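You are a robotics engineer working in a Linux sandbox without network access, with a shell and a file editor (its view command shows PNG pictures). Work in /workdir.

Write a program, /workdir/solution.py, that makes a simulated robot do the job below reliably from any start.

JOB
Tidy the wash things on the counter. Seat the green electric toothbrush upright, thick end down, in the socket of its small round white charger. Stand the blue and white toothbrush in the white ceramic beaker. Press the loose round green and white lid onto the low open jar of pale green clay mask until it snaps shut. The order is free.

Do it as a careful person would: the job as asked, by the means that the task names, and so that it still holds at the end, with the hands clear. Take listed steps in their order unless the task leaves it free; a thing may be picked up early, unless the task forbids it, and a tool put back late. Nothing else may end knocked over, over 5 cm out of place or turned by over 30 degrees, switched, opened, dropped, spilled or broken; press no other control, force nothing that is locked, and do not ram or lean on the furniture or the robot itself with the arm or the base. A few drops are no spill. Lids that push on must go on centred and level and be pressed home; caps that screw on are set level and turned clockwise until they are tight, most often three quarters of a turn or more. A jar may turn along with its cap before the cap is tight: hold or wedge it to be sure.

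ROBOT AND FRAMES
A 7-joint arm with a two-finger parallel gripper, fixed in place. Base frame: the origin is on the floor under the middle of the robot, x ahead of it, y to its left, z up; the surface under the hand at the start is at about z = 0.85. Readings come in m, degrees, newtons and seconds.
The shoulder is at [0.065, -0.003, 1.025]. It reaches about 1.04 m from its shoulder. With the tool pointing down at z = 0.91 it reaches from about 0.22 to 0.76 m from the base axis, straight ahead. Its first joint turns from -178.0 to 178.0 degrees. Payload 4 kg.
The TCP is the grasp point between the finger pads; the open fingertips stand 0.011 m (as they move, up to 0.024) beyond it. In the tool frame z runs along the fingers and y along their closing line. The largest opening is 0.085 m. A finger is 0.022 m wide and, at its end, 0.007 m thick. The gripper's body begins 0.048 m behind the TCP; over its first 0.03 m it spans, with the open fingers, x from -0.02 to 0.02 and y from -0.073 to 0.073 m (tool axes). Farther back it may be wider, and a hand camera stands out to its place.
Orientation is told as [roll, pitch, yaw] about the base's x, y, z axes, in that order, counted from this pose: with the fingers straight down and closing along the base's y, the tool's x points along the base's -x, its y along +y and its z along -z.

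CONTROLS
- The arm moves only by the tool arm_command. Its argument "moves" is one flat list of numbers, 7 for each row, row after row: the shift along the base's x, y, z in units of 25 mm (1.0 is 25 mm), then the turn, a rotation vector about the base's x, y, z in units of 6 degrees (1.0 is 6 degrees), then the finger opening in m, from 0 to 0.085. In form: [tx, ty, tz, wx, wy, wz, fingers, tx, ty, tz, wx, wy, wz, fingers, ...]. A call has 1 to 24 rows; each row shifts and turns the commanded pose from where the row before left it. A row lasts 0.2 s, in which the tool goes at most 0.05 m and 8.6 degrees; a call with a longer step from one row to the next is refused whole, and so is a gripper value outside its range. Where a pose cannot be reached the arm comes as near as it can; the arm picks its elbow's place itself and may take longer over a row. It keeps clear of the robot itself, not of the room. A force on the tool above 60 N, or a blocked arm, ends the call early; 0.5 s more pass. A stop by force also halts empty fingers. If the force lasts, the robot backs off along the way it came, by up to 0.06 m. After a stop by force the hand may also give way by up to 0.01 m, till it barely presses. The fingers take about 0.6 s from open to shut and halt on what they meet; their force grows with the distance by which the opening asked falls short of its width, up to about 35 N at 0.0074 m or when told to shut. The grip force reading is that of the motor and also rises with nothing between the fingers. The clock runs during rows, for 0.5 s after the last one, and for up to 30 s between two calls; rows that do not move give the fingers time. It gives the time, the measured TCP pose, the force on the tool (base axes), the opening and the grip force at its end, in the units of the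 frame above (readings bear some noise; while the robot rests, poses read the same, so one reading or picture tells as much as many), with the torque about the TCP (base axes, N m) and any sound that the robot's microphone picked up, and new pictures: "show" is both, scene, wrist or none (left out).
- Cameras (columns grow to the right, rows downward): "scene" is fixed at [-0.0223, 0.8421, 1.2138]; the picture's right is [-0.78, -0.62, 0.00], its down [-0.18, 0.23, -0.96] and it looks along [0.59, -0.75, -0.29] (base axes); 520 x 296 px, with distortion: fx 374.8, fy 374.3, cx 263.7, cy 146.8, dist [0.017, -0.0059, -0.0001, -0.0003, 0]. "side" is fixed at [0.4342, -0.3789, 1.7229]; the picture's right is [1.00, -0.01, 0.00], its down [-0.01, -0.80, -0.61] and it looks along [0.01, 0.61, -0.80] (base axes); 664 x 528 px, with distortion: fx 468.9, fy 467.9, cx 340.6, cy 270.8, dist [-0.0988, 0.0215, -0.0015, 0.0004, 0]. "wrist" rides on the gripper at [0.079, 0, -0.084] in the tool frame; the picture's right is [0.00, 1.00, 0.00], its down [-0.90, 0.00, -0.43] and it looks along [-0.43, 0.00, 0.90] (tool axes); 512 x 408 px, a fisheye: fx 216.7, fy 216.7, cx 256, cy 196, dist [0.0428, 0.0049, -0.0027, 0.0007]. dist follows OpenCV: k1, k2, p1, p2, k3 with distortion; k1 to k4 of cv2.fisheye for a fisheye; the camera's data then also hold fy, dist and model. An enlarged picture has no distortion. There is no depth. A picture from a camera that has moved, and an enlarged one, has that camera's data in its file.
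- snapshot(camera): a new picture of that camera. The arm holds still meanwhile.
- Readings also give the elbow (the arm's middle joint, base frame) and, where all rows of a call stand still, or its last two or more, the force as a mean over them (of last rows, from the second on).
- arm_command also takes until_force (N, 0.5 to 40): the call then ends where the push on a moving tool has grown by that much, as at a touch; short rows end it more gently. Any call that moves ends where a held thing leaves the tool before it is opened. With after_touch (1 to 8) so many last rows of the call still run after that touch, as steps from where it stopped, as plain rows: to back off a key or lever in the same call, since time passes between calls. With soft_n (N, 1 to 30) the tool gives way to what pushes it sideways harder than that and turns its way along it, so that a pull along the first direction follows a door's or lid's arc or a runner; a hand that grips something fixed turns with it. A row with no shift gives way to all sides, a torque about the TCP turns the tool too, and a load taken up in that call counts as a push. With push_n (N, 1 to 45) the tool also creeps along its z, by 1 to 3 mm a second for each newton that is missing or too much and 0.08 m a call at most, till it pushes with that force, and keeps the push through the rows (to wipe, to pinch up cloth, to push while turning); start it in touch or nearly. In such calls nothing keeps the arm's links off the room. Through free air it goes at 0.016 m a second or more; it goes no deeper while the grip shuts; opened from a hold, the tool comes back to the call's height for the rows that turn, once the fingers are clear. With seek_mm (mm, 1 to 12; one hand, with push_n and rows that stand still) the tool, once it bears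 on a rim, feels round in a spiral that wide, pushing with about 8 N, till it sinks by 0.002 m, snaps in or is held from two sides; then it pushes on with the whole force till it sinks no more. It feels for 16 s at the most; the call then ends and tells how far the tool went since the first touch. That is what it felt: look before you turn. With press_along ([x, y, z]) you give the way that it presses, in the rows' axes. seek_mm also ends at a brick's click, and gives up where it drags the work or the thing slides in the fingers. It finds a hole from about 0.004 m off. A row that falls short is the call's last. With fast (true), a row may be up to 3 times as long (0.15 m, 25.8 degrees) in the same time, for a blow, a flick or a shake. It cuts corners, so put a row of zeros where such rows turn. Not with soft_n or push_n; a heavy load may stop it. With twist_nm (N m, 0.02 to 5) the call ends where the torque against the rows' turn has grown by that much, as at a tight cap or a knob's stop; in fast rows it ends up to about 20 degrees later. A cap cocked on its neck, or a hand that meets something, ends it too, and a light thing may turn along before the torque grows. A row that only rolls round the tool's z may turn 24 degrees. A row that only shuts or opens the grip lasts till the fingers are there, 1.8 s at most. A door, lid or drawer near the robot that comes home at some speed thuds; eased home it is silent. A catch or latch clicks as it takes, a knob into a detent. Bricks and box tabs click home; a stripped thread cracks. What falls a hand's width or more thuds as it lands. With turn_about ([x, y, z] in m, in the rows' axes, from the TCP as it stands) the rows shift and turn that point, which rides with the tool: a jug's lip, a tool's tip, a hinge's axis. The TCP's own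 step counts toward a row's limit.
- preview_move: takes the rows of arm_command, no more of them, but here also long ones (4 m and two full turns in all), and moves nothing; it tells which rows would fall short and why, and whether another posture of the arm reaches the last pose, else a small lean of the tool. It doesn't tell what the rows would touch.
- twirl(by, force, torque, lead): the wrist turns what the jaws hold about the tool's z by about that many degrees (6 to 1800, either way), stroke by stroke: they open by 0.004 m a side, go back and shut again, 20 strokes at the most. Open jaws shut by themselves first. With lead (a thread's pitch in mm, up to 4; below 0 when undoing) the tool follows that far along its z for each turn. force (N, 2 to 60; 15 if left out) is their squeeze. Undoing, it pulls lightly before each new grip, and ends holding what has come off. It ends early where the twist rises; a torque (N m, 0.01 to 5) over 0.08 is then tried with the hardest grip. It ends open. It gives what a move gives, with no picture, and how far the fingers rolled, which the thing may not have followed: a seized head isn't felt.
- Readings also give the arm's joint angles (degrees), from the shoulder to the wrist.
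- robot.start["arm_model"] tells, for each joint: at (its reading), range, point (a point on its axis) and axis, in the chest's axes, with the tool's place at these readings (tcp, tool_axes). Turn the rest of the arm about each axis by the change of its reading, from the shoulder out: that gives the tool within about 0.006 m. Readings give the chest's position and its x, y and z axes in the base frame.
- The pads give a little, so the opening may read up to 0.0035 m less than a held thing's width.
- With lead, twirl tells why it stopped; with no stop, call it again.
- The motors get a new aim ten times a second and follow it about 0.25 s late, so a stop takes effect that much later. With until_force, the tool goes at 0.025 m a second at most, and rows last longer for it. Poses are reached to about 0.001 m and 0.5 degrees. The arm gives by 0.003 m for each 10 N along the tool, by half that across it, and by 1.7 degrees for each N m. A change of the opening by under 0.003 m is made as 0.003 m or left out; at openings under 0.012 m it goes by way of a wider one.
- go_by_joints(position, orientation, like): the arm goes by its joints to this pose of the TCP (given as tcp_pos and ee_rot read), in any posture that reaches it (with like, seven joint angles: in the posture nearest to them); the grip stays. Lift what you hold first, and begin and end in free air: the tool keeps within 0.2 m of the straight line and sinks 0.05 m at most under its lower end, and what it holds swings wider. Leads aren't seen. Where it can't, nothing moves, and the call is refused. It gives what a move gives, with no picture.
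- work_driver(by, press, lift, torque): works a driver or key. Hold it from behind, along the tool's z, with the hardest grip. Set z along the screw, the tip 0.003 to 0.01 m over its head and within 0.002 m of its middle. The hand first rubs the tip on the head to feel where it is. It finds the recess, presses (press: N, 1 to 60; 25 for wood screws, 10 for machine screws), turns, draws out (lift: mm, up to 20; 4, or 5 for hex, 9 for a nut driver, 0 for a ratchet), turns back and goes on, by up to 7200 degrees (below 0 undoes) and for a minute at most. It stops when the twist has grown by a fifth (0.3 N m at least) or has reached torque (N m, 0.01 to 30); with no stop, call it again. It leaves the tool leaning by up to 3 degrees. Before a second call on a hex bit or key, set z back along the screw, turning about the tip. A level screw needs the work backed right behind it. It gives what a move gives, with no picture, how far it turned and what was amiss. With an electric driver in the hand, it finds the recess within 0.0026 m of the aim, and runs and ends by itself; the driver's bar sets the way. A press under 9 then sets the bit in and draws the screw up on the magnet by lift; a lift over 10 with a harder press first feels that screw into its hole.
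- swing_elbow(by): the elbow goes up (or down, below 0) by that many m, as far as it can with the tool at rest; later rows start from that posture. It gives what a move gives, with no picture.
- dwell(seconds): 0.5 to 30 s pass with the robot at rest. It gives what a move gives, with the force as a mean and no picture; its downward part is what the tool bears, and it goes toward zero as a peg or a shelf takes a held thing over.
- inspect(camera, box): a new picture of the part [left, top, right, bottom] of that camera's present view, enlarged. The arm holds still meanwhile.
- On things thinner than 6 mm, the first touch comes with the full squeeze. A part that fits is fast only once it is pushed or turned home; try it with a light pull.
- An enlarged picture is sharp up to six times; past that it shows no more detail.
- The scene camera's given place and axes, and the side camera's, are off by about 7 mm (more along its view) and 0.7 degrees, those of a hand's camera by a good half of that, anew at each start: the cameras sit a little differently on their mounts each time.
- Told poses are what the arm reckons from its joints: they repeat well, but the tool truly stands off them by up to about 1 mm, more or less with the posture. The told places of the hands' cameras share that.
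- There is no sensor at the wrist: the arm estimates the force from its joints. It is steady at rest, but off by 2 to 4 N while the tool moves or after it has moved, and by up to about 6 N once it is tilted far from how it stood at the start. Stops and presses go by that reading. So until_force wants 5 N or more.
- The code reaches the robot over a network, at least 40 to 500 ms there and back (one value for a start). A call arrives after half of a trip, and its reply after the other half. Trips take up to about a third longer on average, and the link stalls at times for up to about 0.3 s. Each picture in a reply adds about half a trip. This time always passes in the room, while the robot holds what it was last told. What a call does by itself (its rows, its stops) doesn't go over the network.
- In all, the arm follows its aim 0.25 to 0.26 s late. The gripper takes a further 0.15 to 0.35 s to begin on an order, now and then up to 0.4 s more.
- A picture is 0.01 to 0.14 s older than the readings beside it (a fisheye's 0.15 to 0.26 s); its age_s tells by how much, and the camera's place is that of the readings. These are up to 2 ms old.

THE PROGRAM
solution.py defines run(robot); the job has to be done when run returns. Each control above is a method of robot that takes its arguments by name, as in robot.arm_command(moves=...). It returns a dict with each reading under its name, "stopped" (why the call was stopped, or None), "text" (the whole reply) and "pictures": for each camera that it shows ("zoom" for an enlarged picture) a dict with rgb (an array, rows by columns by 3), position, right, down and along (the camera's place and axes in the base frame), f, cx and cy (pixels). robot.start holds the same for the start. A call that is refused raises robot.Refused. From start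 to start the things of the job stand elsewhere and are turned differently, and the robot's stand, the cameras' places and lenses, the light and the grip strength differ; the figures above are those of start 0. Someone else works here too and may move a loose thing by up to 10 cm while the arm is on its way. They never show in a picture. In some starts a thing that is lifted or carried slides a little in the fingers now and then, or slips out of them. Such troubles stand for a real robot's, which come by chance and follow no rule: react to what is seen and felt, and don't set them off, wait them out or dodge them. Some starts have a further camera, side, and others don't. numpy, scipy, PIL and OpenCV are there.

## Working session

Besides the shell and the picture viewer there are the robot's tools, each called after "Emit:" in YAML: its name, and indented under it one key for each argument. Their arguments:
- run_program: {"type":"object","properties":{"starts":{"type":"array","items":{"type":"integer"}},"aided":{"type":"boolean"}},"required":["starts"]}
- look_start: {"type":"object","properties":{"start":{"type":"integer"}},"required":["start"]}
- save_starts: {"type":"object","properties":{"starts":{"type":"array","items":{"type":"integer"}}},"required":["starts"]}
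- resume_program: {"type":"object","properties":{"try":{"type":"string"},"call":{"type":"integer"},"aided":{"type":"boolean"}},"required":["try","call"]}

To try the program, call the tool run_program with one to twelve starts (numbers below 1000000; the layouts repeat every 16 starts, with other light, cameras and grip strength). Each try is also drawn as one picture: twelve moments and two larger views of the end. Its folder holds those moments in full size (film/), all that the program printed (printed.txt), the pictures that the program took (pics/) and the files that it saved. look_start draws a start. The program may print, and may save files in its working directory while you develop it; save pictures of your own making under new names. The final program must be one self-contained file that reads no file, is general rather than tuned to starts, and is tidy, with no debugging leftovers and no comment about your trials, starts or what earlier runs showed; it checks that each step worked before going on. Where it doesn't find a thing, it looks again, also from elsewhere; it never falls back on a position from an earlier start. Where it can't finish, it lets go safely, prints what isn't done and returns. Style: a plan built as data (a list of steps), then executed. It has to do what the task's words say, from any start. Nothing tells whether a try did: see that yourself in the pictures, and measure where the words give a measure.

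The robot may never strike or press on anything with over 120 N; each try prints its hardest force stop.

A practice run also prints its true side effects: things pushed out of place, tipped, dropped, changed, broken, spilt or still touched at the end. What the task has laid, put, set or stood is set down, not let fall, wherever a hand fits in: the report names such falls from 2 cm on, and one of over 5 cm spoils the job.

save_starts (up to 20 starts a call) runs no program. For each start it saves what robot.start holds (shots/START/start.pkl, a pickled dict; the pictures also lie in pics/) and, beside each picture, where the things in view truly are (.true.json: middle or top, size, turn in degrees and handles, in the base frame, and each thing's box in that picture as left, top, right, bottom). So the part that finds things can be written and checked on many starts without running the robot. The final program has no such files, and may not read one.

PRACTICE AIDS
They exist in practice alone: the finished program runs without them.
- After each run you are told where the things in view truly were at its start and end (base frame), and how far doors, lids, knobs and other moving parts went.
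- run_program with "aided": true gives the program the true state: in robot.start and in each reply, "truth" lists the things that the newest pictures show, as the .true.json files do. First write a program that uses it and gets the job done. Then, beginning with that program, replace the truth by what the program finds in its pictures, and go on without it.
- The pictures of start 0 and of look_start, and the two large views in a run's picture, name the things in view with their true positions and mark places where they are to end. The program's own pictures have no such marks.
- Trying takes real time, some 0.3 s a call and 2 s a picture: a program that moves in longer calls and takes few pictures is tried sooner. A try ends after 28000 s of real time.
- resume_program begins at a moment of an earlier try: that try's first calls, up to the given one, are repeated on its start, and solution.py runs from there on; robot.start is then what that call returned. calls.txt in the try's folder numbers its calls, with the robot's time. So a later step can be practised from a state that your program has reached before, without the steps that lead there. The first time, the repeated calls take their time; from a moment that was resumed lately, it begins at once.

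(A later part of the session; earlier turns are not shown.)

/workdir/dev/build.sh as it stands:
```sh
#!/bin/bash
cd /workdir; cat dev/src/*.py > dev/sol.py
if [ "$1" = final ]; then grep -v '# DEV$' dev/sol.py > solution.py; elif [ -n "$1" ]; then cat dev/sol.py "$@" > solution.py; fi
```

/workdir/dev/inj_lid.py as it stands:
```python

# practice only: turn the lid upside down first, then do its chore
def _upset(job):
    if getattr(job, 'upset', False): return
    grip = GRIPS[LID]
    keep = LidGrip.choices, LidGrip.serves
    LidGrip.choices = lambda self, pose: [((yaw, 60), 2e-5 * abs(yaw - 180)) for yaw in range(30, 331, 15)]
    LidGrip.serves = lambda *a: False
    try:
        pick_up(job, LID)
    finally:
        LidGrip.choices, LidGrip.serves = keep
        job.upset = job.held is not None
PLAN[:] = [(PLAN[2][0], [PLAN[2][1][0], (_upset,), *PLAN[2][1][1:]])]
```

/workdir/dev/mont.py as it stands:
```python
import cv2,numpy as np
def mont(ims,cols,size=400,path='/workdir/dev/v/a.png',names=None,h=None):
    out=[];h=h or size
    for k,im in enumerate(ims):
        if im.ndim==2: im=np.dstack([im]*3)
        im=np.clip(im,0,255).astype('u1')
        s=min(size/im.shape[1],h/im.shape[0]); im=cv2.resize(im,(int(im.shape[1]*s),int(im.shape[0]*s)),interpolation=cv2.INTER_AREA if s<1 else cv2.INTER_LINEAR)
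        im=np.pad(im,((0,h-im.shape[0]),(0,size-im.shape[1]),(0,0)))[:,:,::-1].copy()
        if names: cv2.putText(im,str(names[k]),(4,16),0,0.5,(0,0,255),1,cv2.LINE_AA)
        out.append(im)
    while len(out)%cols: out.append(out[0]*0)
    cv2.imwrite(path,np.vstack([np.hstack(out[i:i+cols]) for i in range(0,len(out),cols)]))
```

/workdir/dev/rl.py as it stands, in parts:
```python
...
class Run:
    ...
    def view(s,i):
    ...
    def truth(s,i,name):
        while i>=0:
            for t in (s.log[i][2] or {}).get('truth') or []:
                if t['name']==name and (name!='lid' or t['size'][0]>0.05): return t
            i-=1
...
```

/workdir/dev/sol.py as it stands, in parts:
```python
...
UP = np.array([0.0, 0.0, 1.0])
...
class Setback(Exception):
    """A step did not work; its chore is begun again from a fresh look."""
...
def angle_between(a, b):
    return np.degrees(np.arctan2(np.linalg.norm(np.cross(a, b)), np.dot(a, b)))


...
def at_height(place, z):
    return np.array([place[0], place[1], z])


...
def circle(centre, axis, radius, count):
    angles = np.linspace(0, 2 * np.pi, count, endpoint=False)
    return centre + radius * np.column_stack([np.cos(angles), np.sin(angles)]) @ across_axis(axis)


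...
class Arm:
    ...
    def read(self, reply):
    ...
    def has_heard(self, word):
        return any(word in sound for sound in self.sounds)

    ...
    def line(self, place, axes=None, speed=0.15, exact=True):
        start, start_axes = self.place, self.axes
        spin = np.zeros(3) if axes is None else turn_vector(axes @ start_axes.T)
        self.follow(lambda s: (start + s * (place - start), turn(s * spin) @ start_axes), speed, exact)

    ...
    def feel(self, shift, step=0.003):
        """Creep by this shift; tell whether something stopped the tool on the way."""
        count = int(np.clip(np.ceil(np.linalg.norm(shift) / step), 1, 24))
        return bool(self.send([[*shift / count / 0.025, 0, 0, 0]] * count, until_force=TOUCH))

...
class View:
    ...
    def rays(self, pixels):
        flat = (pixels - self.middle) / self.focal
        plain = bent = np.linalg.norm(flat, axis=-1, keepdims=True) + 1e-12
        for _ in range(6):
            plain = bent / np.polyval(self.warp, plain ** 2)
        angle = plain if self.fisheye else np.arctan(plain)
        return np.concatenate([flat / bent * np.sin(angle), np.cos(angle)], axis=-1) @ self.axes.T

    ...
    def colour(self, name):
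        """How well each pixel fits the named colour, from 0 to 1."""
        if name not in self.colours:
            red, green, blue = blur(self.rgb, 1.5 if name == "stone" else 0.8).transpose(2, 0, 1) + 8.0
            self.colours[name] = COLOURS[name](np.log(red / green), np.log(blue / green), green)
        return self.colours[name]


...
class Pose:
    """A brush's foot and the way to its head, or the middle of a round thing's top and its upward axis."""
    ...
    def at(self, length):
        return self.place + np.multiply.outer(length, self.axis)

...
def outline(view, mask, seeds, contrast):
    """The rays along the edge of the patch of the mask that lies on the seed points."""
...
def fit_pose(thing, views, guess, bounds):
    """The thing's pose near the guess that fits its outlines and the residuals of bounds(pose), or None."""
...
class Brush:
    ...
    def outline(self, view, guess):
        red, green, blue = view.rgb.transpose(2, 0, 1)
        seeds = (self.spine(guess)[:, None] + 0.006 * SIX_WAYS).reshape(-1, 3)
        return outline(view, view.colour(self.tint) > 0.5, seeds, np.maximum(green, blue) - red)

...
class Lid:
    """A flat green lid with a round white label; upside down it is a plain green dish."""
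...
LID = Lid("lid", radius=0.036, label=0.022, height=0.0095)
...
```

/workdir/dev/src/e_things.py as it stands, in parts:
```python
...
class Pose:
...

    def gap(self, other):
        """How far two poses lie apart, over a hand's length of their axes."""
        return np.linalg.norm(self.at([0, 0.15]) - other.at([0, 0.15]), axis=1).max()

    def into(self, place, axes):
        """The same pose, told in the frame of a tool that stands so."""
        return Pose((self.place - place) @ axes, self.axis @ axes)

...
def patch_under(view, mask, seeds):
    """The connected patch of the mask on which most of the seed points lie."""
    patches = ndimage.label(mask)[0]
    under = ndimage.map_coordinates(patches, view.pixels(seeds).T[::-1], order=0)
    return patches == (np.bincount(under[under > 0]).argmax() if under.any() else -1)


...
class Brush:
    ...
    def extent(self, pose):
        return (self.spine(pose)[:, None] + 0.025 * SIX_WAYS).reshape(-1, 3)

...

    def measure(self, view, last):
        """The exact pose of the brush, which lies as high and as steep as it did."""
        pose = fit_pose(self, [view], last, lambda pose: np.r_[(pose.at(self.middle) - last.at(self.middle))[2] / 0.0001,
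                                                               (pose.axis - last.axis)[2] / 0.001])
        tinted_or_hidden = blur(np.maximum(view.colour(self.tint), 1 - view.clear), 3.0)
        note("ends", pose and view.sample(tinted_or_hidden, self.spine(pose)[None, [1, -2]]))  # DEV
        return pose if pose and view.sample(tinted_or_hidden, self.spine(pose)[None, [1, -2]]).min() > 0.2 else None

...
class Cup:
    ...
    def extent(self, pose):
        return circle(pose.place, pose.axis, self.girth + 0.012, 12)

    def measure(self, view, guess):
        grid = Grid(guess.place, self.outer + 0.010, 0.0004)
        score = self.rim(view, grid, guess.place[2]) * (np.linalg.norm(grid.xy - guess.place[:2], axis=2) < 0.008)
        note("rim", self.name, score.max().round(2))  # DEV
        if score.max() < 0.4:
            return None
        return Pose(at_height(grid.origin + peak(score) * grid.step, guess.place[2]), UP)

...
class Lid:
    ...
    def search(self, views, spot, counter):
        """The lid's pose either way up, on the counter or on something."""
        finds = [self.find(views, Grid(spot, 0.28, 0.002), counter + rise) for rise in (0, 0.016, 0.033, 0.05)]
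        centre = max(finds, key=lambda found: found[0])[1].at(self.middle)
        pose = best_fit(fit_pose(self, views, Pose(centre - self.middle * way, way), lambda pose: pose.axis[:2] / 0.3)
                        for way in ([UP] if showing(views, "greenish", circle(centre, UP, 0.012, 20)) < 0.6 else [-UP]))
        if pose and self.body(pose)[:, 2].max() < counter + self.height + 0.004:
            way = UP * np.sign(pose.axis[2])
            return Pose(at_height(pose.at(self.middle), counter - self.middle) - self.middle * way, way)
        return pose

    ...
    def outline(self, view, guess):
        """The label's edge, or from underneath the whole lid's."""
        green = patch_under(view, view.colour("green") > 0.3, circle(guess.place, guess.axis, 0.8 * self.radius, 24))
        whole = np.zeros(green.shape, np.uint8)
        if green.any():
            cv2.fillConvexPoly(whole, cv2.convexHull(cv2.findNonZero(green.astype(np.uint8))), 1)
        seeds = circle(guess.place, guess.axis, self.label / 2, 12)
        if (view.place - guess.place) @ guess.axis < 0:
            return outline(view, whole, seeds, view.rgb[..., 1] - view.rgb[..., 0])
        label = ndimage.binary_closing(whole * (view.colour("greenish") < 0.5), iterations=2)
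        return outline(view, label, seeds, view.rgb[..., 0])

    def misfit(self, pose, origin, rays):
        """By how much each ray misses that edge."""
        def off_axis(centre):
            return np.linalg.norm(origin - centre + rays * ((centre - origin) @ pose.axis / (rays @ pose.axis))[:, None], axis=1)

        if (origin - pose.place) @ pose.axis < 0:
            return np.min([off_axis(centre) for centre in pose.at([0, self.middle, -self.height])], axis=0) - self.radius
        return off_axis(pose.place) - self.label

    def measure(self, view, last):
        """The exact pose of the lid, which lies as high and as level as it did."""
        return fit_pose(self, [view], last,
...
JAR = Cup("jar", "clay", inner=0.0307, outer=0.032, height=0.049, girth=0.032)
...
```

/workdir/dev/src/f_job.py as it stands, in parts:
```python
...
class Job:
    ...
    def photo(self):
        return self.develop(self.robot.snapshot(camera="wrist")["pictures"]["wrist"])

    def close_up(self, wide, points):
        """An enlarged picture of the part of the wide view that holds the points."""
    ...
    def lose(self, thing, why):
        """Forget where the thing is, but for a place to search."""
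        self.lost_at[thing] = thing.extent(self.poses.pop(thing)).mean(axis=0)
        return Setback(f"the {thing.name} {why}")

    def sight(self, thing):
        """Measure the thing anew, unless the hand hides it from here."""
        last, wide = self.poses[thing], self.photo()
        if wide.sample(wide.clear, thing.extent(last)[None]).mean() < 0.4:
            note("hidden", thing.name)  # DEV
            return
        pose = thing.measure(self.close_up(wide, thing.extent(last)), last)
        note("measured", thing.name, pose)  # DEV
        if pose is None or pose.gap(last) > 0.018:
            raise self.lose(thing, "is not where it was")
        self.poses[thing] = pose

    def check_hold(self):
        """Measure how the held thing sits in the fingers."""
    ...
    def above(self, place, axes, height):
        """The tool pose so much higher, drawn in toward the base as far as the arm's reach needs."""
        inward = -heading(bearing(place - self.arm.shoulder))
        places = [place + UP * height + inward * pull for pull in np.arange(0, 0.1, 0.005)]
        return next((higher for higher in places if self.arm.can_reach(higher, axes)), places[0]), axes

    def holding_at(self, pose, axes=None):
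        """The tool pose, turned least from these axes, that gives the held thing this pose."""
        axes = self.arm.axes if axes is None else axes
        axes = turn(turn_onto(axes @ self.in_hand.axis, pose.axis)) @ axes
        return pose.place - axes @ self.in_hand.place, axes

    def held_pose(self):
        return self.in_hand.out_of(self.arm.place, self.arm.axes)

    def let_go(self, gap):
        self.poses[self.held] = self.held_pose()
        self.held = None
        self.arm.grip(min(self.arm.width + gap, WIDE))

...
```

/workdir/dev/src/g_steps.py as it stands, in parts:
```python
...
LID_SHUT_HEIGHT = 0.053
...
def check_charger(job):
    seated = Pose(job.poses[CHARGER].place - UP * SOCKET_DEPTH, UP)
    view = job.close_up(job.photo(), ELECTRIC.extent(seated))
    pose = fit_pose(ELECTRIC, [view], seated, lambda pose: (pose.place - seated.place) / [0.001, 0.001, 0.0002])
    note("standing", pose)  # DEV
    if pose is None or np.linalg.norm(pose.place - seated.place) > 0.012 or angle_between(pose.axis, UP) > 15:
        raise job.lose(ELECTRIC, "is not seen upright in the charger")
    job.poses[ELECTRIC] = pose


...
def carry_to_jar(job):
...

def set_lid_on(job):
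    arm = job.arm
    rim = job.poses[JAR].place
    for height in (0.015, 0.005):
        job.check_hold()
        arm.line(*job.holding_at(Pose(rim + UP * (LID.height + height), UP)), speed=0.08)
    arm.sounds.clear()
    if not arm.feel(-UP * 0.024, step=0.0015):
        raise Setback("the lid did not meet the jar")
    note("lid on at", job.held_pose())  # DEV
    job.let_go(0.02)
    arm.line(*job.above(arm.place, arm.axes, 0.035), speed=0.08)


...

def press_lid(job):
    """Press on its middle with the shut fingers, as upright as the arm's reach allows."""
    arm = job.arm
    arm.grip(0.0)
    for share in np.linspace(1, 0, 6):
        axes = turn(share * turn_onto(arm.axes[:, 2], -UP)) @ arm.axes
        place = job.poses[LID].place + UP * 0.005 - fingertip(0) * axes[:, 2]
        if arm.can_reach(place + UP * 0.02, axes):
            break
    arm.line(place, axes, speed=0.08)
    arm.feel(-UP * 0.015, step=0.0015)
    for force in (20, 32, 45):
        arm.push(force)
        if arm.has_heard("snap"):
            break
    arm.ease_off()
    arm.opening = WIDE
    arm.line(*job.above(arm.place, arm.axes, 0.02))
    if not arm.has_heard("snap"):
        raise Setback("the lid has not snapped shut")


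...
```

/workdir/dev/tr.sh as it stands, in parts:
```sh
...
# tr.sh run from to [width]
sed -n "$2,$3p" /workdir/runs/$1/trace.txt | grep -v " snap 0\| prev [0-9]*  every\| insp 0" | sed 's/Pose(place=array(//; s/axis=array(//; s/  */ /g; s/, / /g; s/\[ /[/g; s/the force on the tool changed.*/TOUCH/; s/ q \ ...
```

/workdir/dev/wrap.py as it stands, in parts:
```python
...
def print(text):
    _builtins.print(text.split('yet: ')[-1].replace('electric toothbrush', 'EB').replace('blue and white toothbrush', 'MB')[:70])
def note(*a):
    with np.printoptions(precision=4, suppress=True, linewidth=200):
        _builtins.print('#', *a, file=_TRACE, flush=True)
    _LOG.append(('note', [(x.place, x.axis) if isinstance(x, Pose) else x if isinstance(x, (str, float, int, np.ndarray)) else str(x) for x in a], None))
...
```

View /workdir/dev/v/a.png

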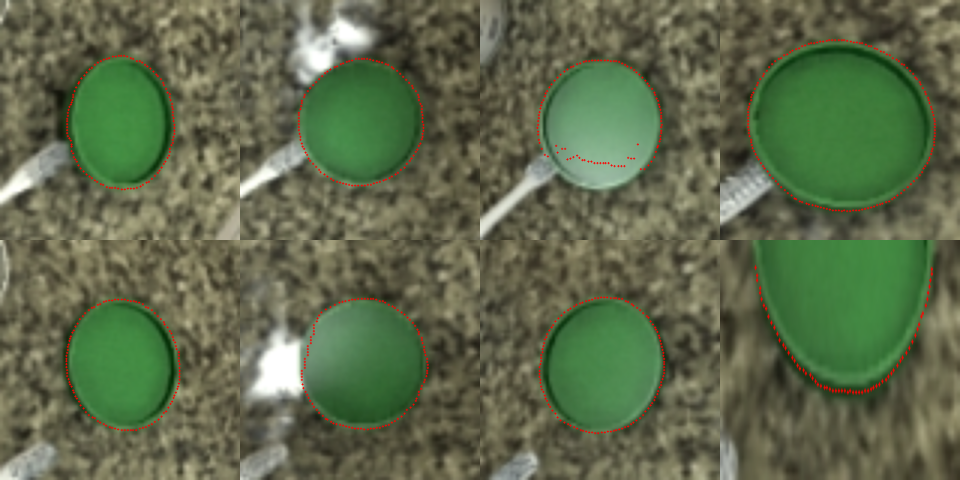

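```bash
cd /workdir/dev; cat > t11.py <<'E'
from rl import *
import sys
cases=[]
for name in sys.argv[1:]:
    r=Run(name)
    for i,(k,a,rep) in enumerate(r.log):
        if k=='note' and a[0]=='search' and a[1]=='lid':
            s=i-1
            while not (r.log[s][0]=='note' and r.log[s][1][0] in('STEP','search','survey')): s-=1
            t=r.truth(i,'lid')
            if t['tilt']>90: cases.append((r,[r.view(j) for j in range(s,i) if r.log[j][0]=='snapshot'],t))
def mk(rings):
    def misfit(self,pose,origin,rays):
        def off(c): return np.linalg.norm(origin-c+rays*((c-origin)@pose.axis/(rays@pose.axis))[:,None],axis=1)
        return np.min([off(pose.at(-d))-R for d,R in rings],axis=0)
    return misfit
def mo(col):
    def f(self,view,guess):
        return outline(view,view.colour(col)>0.5,circle(guess.place,guess.axis,self.label/2,12),view.rgb[...,1]-view.rgb[...,0])
    return f
o0=Lid.outline
for on,o in (('hull',o0),('greenish',mo('greenish'))):
  Lid.outline=o
  for rings in ([(0,.036),(.0095,.036)],[(0,.034),(.002,.036),(.0095,.036)],[(0,.0335),(.0095,.036)],[(0,.032),(.0095,.036)],[(0,.034),(.0095,.035)],[(0,.0355),(.0095,.0355)]):
    Lid.misfit=mk(rings); res=[]
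    for r,views,t in cases:
        c=np.array(t['centre']); g=Pose(c+LID.middle*UP,-UP)
        q=fit_pose(LID,views,g,lambda p:p.axis[:2]/0.3)
        res.append((q.fit,abs(angle_between(q.axis,UP)-t['tilt']),(q.at(LID.middle)-c)[2]*1000) if q else (0,0,0))
    res=np.array(res); print(on,rings,res.mean(0).round(2),res[:,1].max().round(),res[:,2].std().round(1),res[:,0].min().round(2))
E
python t11.py 011_start14 011_start7
```

```text
hull [(0, 0.036), (0.0095, 0.036)] [ 0.81 10.71  1.16] 17.0 3.3 0.71
hull [(0, 0.034), (0.002, 0.036), (0.0095, 0.036)] [0.83 8.78 0.55] 14.0 2.8 0.73
hull [(0, 0.0335), (0.0095, 0.036)] [ 0.89  5.55 -0.49] 12.0 1.6 0.82
hull [(0, 0.032), (0.0095, 0.036)] [ 0.92  3.2  -1.4 ] 8.0 1.2 0.87
hull [(0, 0.034), (0.0095, 0.035)] [0.94 4.21 1.31] 9.0 1.2 0.88
hull [(0, 0.0355), (0.0095, 0.0355)] [0.87 8.49 1.69] 14.0 2.5 0.78
greenish [(0, 0.036), (0.0095, 0.036)] [ 0.79 10.74  0.82] 15.0 2.3 0.7
greenish [(0, 0.034), (0.002, 0.036), (0.0095, 0.036)] [0.82 8.62 0.22] 13.0 2.0 0.74
greenish [(0, 0.0335), (0.0095, 0.036)] [ 0.89  4.34 -0.75] 9.0 1.1 0.82
greenish [(0, 0.032), (0.0095, 0.036)] [ 0.92  2.37 -1.39] 6.0 1.1 0.88
greenish [(0, 0.034), (0.0095, 0.035)] [0.94 3.13 1.11] 7.0 0.8 0.89
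greenish [(0, 0.0355), (0.0095, 0.0355)] [0.86 8.28 1.46] 12.0 1.7 0.78
```

```bash
cd /workdir/dev; python - <<'E'
p='src/e_things.py'; s=open(p).read()
a=s.index('''        """The label's edge, or from underneath'''); b=s.index('''    def measure(self, view, last):\n        """The exact pose of the lid''')
s=s[:a]+'''        """The label's edge, or from underneath the whole lid's."""
        seeds = circle(guess.place, guess.axis, self.label / 2, 12)
        if (view.place - guess.place) @ guess.axis < 0:
            return outline(view, view.colour("greenish") > 0.5, seeds, view.rgb[..., 1] - view.rgb[..., 0])
        ring = patch_under(view, view.colour("green") > 0.3, circle(guess.place, guess.axis, 0.8 * self.radius, 24))
        whole = np.zeros(ring.shape, np.uint8)
        if ring.any():
            cv2.fillConvexPoly(whole, cv2.convexHull(cv2.findNonZero(ring.astype(np.uint8))), 1)
        label = ndimage.binary_closing(whole * (view.colour("greenish") < 0.5), iterations=2)
        return outline(view, label, seeds, view.rgb[..., 0])

    def misfit(self, pose, origin, rays):
        """By how much each ray misses that edge."""
        def off_axis(centre):
            ranges = (centre - origin) @ pose.axis / (rays @ pose.axis)
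            return np.linalg.norm(origin + rays * ranges[:, None] - centre, axis=1)

        if (origin - pose.place) @ pose.axis < 0:
            return np.minimum(off_axis(pose.place) + 0.003, off_axis(pose.at(-self.height)) + 0.0006) - self.radius
        return off_axis(pose.place) - self.label

'''+s[b:]
s=s.replace("< counter + self.height + 0.004:","< counter + self.height + 0.005:")
open(p,'w').write(s)

p='src/g_steps.py'; s=open(p).read()
a=s.index('def set_lid_on'); b=s.index('def press_lid')
s=s[:a]+'''def shut_lid(job):
    return Pose(at_height(job.poses[JAR].place, job.counter + LID_SHUT_HEIGHT), UP)


def set_lid_on(job):
    """Lower the lid onto the jar, and let go only once it is seen to sit there level."""
    arm = job.arm
    for slack in (0.002, 0.003, 0.004):
        for height in (0.020, 0.008):
            job.check_hold()
            arm.line(*job.holding_at(Pose(shut_lid(job).at(height), UP)), speed=0.08)
        arm.sounds.clear()
        touched = arm.feel(-UP * 0.020, step=0.0015)
        job.check_hold()
        note("lid on at", job.held_pose(), shut_lid(job).place)  # DEV
        if arm.has_heard("snap") or touched and job.held_pose().is_near(shut_lid(job), slack, 1500 * slack):
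            job.let_go(0.02)
            arm.line(*job.above(arm.place, arm.axes, 0.035), speed=0.08)
            return
        arm.line(*job.above(arm.place, arm.axes, 0.03), speed=0.08, exact=False)
        carry_to_jar(job)
    raise Setback("the lid does not settle on the jar")


def check_lid(job):
    shut = shut_lid(job)
    pose = fit_pose(LID, [job.close_up(job.photo(), LID.extent(shut))], shut, lambda pose: pose.axis[:2] / 0.3)
    note("lid on jar", pose, shut.place)  # DEV
    if not (pose and pose.is_near(shut, 0.006, 8)):
        raise job.lose(LID, "does not lie squarely on the jar")
    job.poses[LID] = pose


'''+s[b:]
s=s.replace("    if pose is None or np.linalg.norm(pose.place - seated.place) > 0.012 or angle_between(pose.axis, UP) > 15:","    if not (pose and pose.is_near(seated, 0.012, 15)):")
open(p,'w').write(s)
p='src/e_things.py'; s=open(p).read()
a=s.index('    def gap(self, other)'); b=s.index('    def into(')
s=s[:a]+'''    def is_near(self, other, distance, angle):
        return np.linalg.norm(self.place - other.place) < distance and angle_between(self.axis, other.axis) < angle

'''+s[b:]
open(p,'w').write(s)
p='src/f_job.py'; s=open(p).read()
s=s.replace("if pose is None or pose.gap(last) > 0.018:","if not (pose and pose.is_near(last, 0.018, 12)):")
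open(p,'w').write(s)
E
grep -n "\.gap(" src/*.py; ./build.sh dev/wrap.py dev/inj_lid.py
```

```text
(no output)
```

Emit:
run_program:
  starts: [7,14,2]
  aided: true

```text
start 7: the program ran to its end; ended at 224 s after 147 calls; force stops 0; side effects: none; picture: runs/012_start7/film.png
truly, at the start (base frame, m): electric toothbrush middle [0.379, 0.028, 0.864], turned -177.0 degrees; charging cup top [0.831, 0.009, 0.863], turned 93.0 degrees; toothbrush middle [0.336, -0.239, 0.858], turned -22.0 degrees; brush mug top [0.73, -0.079, 0.857], turned -21.0 degrees; clay mask jar middle [0.328, -0.654, 0.875], turned -146.0 degrees; lid middle [0.681, -0.34, 0.938], turned -83.0 degrees; lid middle [0.6, -0.495, 0.932], turned -77.0 degrees; lid middle [0.684, -0.39, 0.938], turned -92.0 degrees; tumbler middle [0.577, -0.105, 0.903], turned 93.0 degrees; guest tray middle [0.649, -0.302, 0.861], turned 93.0 degrees; small conditioner bottle middle [0.681, -0.34, 0.899], turned -83.0 degrees; small shower gel bottle middle [0.6, -0.495, 0.893], turned -77.0 degrees; lid middle [0.432, -0.544, 0.855], turned 93.0 degrees; small shampoo bottle middle [0.684, -0.39, 0.899], turned -92.0 degrees; coaster middle [0.577, -0.105, 0.852], turned 93.0 degrees; toothbrush key middle [0.38, 0.021, 0.878], slid to -0.0 (shut 0.0, open 0.002)
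truly, at the end (base frame, m): electric toothbrush middle [0.379, 0.028, 0.864], turned -177.0 degrees; charging cup top [0.831, 0.009, 0.863], turned 93.0 degrees; toothbrush middle [0.336, -0.239, 0.858], turned -22.0 degrees; brush mug top [0.73, -0.079, 0.857], turned -21.0 degrees; clay mask jar middle [0.328, -0.654, 0.875], turned -146.0 degrees; lid middle [0.328, -0.654, 0.898], turned -123.0 degrees; lid middle [0.6, -0.495, 0.932], turned -77.0 degrees; small shower gel bottle middle [0.6, -0.495, 0.893], turned -77.0 degrees; top right drawer middle [0.51, -0.679, 0.667], slid to 0.0 (shut 0.0, open 0.42); face cloth middle [0.685, -0.727, 0.853], its own corners [[0.83, -0.848, 0.853], [0.811, -0.601, 0.853], [0.557, -0.615, 0.853], [0.576, -0.862, 0.853]], 100% lying open; lid middle [0.684, -0.39, 0.938], turned -92.0 degrees; small shampoo bottle middle [0.684, -0.39, 0.899], turned -92.0 degrees
truly, parts that move: toothbrush key slides from 0 (shut) to 2 (open) mm: -0 at the start, -0 to -0 on the way, -0 at the end; hair dryer switch slides from 0 (shut) to 16 (open) mm: 0 at the start, 0 to 0 on the way, 0 at the end; make-up mirror light key slides from 0 (shut) to 2 (open) mm: -0 at the start, -0 to -0 on the way, -0 at the end; top right drawer slides from 0 (shut) to 420 (open) mm: 0 at the start, 0 to 0 on the way, 0 at the end
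the lid has to be laid down and gripped anew.
the lid has to be laid down and gripped anew.
All done.

start 14: the program ran to its end; ended at 280 s after 177 calls; force stops 0; side effects: none; picture: runs/012_start14/film.png
truly, at the start (base frame, m): electric toothbrush middle [0.372, -0.062, 0.864], turned 180.0 degrees; charging cup top [0.822, -0.107, 0.863], turned 90.0 degrees; toothbrush middle [0.386, -0.304, 0.858], turned -107.0 degrees; brush mug top [0.702, -0.159, 0.857], turned -79.0 degrees; clay mask jar middle [0.467, -0.408, 0.875], turned 174.0 degrees; toothbrush key middle [0.372, -0.068, 0.878], slid to -0.0 (shut 0.0, open 0.002); tumbler middle [0.592, -0.107, 0.903], turned 90.0 degrees; tumbler middle [0.561, -0.206, 0.903], turned 90.0 degrees; coaster middle [0.592, -0.107, 0.852], turned 90.0 degrees; coaster middle [0.561, -0.206, 0.852], turned 90.0 degrees; hair dryer middle [0.64, 0.065, 0.888], turned 90.0 degrees; hair dryer switch middle [0.65, 0.011, 0.904], slid to 0.0 (shut 0.0, open 0.016); toothbrush beaker middle [0.702, -0.159, 0.903], turned -79.0 degrees; lid middle [0.651, -0.447, 0.938], turned -86.0 degrees; guest tray middle [0.621, -0.407, 0.861], turned 90.0 degrees
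truly, at the end (base frame, m): electric toothbrush middle [0.372, -0.062, 0.864], turned 180.0 degrees; charging cup top [0.822, -0.107, 0.863], turned 90.0 degrees; toothbrush middle [0.386, -0.3, 0.858], turned -105.0 degrees; brush mug top [0.702, -0.159, 0.857], turned -79.0 degrees; clay mask jar middle [0.466, -0.408, 0.875], turned 175.0 degrees; lid middle [0.466, -0.408, 0.898], turned -22.0 degrees; lid middle [0.651, -0.447, 0.938], turned -86.0 degrees; lid middle [0.65, -0.497, 0.938], turned -95.0 degrees; guest tray middle [0.621, -0.407, 0.861], turned 90.0 degrees; small conditioner bottle middle [0.651, -0.447, 0.899], turned -86.0 degrees; lid middle [0.56, -0.596, 0.932], turned -80.0 degrees; small shampoo bottle middle [0.65, -0.497, 0.899], turned -95.0 degrees; small shower gel bottle middle [0.56, -0.596, 0.893], turned -80.0 degrees; tumbler middle [0.561, -0.206, 0.903], turned 90.0 degrees; coaster middle [0.561, -0.206, 0.852], turned 90.0 degrees; nail brush middle [0.69, -0.607, 0.867], turned 165.0 degrees
truly, parts that move: toothbrush key slides from 0 (shut) to 2 (open) mm: -0 at the start, -0 to -0 on the way, -0 at the end; hair dryer switch slides from 0 (shut) to 16 (open) mm: 0 at the start, 0 to 0 on the way, 0 at the end; make-up mirror light key slides from 0 (shut) to 2 (open) mm: -0 at the start, -0 to -0 on the way, -0 at the end
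the lid has to be laid down and gripped anew.
the lid has to be laid down and gripped anew.
All done.

start 2: the program ran to its end; ended at 218 s after 147 calls; force stops 0; side effects: none; picture: runs/012_start2/film.png
truly, at the start (base frame, m): electric toothbrush middle [0.351, 0.013, 0.864], turned -174.0 degrees; charging cup top [0.803, 0.016, 0.863], turned 96.0 degrees; toothbrush middle [0.428, -0.329, 0.858], turned 32.0 degrees; brush mug top [0.791, -0.323, 0.857], turned 22.0 degrees; clay mask jar middle [0.36, -0.471, 0.875], turned -3.0 degrees; tumbler middle [0.555, -0.111, 0.903], turned 96.0 degrees; coaster middle [0.555, -0.111, 0.852], turned 96.0 degrees; toothbrush key middle [0.352, 0.006, 0.878], slid to -0.0 (shut 0.0, open 0.002); lid middle [0.67, -0.34, 0.938], turned -80.0 degrees; tumbler middle [0.574, -0.008, 0.903], turned 96.0 degrees; lid middle [0.675, -0.39, 0.938], turned -89.0 degrees; guest tray middle [0.636, -0.303, 0.861], turned 96.0 degrees; small conditioner bottle middle [0.67, -0.34, 0.899], turned -80.0 degrees; coaster middle [0.574, -0.008, 0.852], turned 96.0 degrees; lid middle [0.596, -0.499, 0.932], turned -74.0 degrees; small shampoo bottle middle [0.675, -0.39, 0.899], turned -89.0 degrees
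truly, at the end (base frame, m): electric toothbrush middle [0.351, 0.013, 0.864], turned -174.0 degrees; charging cup top [0.803, 0.016, 0.863], turned 96.0 degrees; toothbrush middle [0.43, -0.332, 0.858], turned 31.0 degrees; brush mug top [0.791, -0.323, 0.857], turned 22.0 degrees; clay mask jar middle [0.36, -0.472, 0.875], turned -3.0 degrees; lid middle [0.36, -0.472, 0.898], turned 100.0 degrees; lid middle [0.596, -0.499, 0.932], turned -74.0 degrees; small shower gel bottle middle [0.596, -0.499, 0.893], turned -74.0 degrees; lid middle [0.675, -0.39, 0.938], turned -89.0 degrees; lid middle [0.67, -0.34, 0.938], turned -80.0 degrees; small shampoo bottle middle [0.675, -0.39, 0.899], turned -89.0 degrees; small conditioner bottle middle [0.67, -0.34, 0.899], turned -80.0 degrees; guest tray middle [0.636, -0.303, 0.861], turned 96.0 degrees; nail brush middle [0.726, -0.495, 0.867], turned 171.0 degrees; tumbler middle [0.555, -0.111, 0.903], turned 96.0 degrees; top right drawer middle [0.515, -0.687, 0.667], slid to 0.0 (shut 0.0, open 0.42)
truly, parts that move: toothbrush key slides from 0 (shut) to 2 (open) mm: -0 at the start, -0 to -0 on the way, -0 at the end; hair dryer switch slides from 0 (shut) to 16 (open) mm: 0 at the start, 0 to 0 on the way, 0 at the end; top right drawer slides from 0 (shut) to 420 (open) mm: 0 at the start, 0 to 0 on the way, 0 at the end
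the lid has to be laid down and gripped anew.
the lid has to be laid down and gripped anew.
All done.
```

```bash
cd /workdir/dev; rm -rf src_v2; cp -r src src_v2; ./build.sh dev/wrap.py; grep -h "lid on at" ../runs/012*/trace.txt | sed 's/Pose(place=array(//; s/axis=array(//; s/  */ /g; s/, / /g'
```

```text
# lid on at [ 0.4661 -0.4083 0.905 ]) [-0.1029 0.0292 0.9943]) fit=0.0) [ 0.4667 -0.4081 0.903 ]
# lid on at [ 0.4664 -0.4086 0.9027]) [-0.0006 -0.0014 1. ]) fit=0.0) [ 0.4662 -0.4079 0.903 ]
# lid on at [ 0.359  -0.4719 0.9036]) [ 0.0013 -0.0001 1. ]) fit=0.0) [ 0.3591 -0.471 0.9035]
# lid on at [ 0.3275 -0.6538 0.9044]) [ 0.0002 -0.002  1. ]) fit=0.0) [ 0.3274 -0.6536 0.9041]
```

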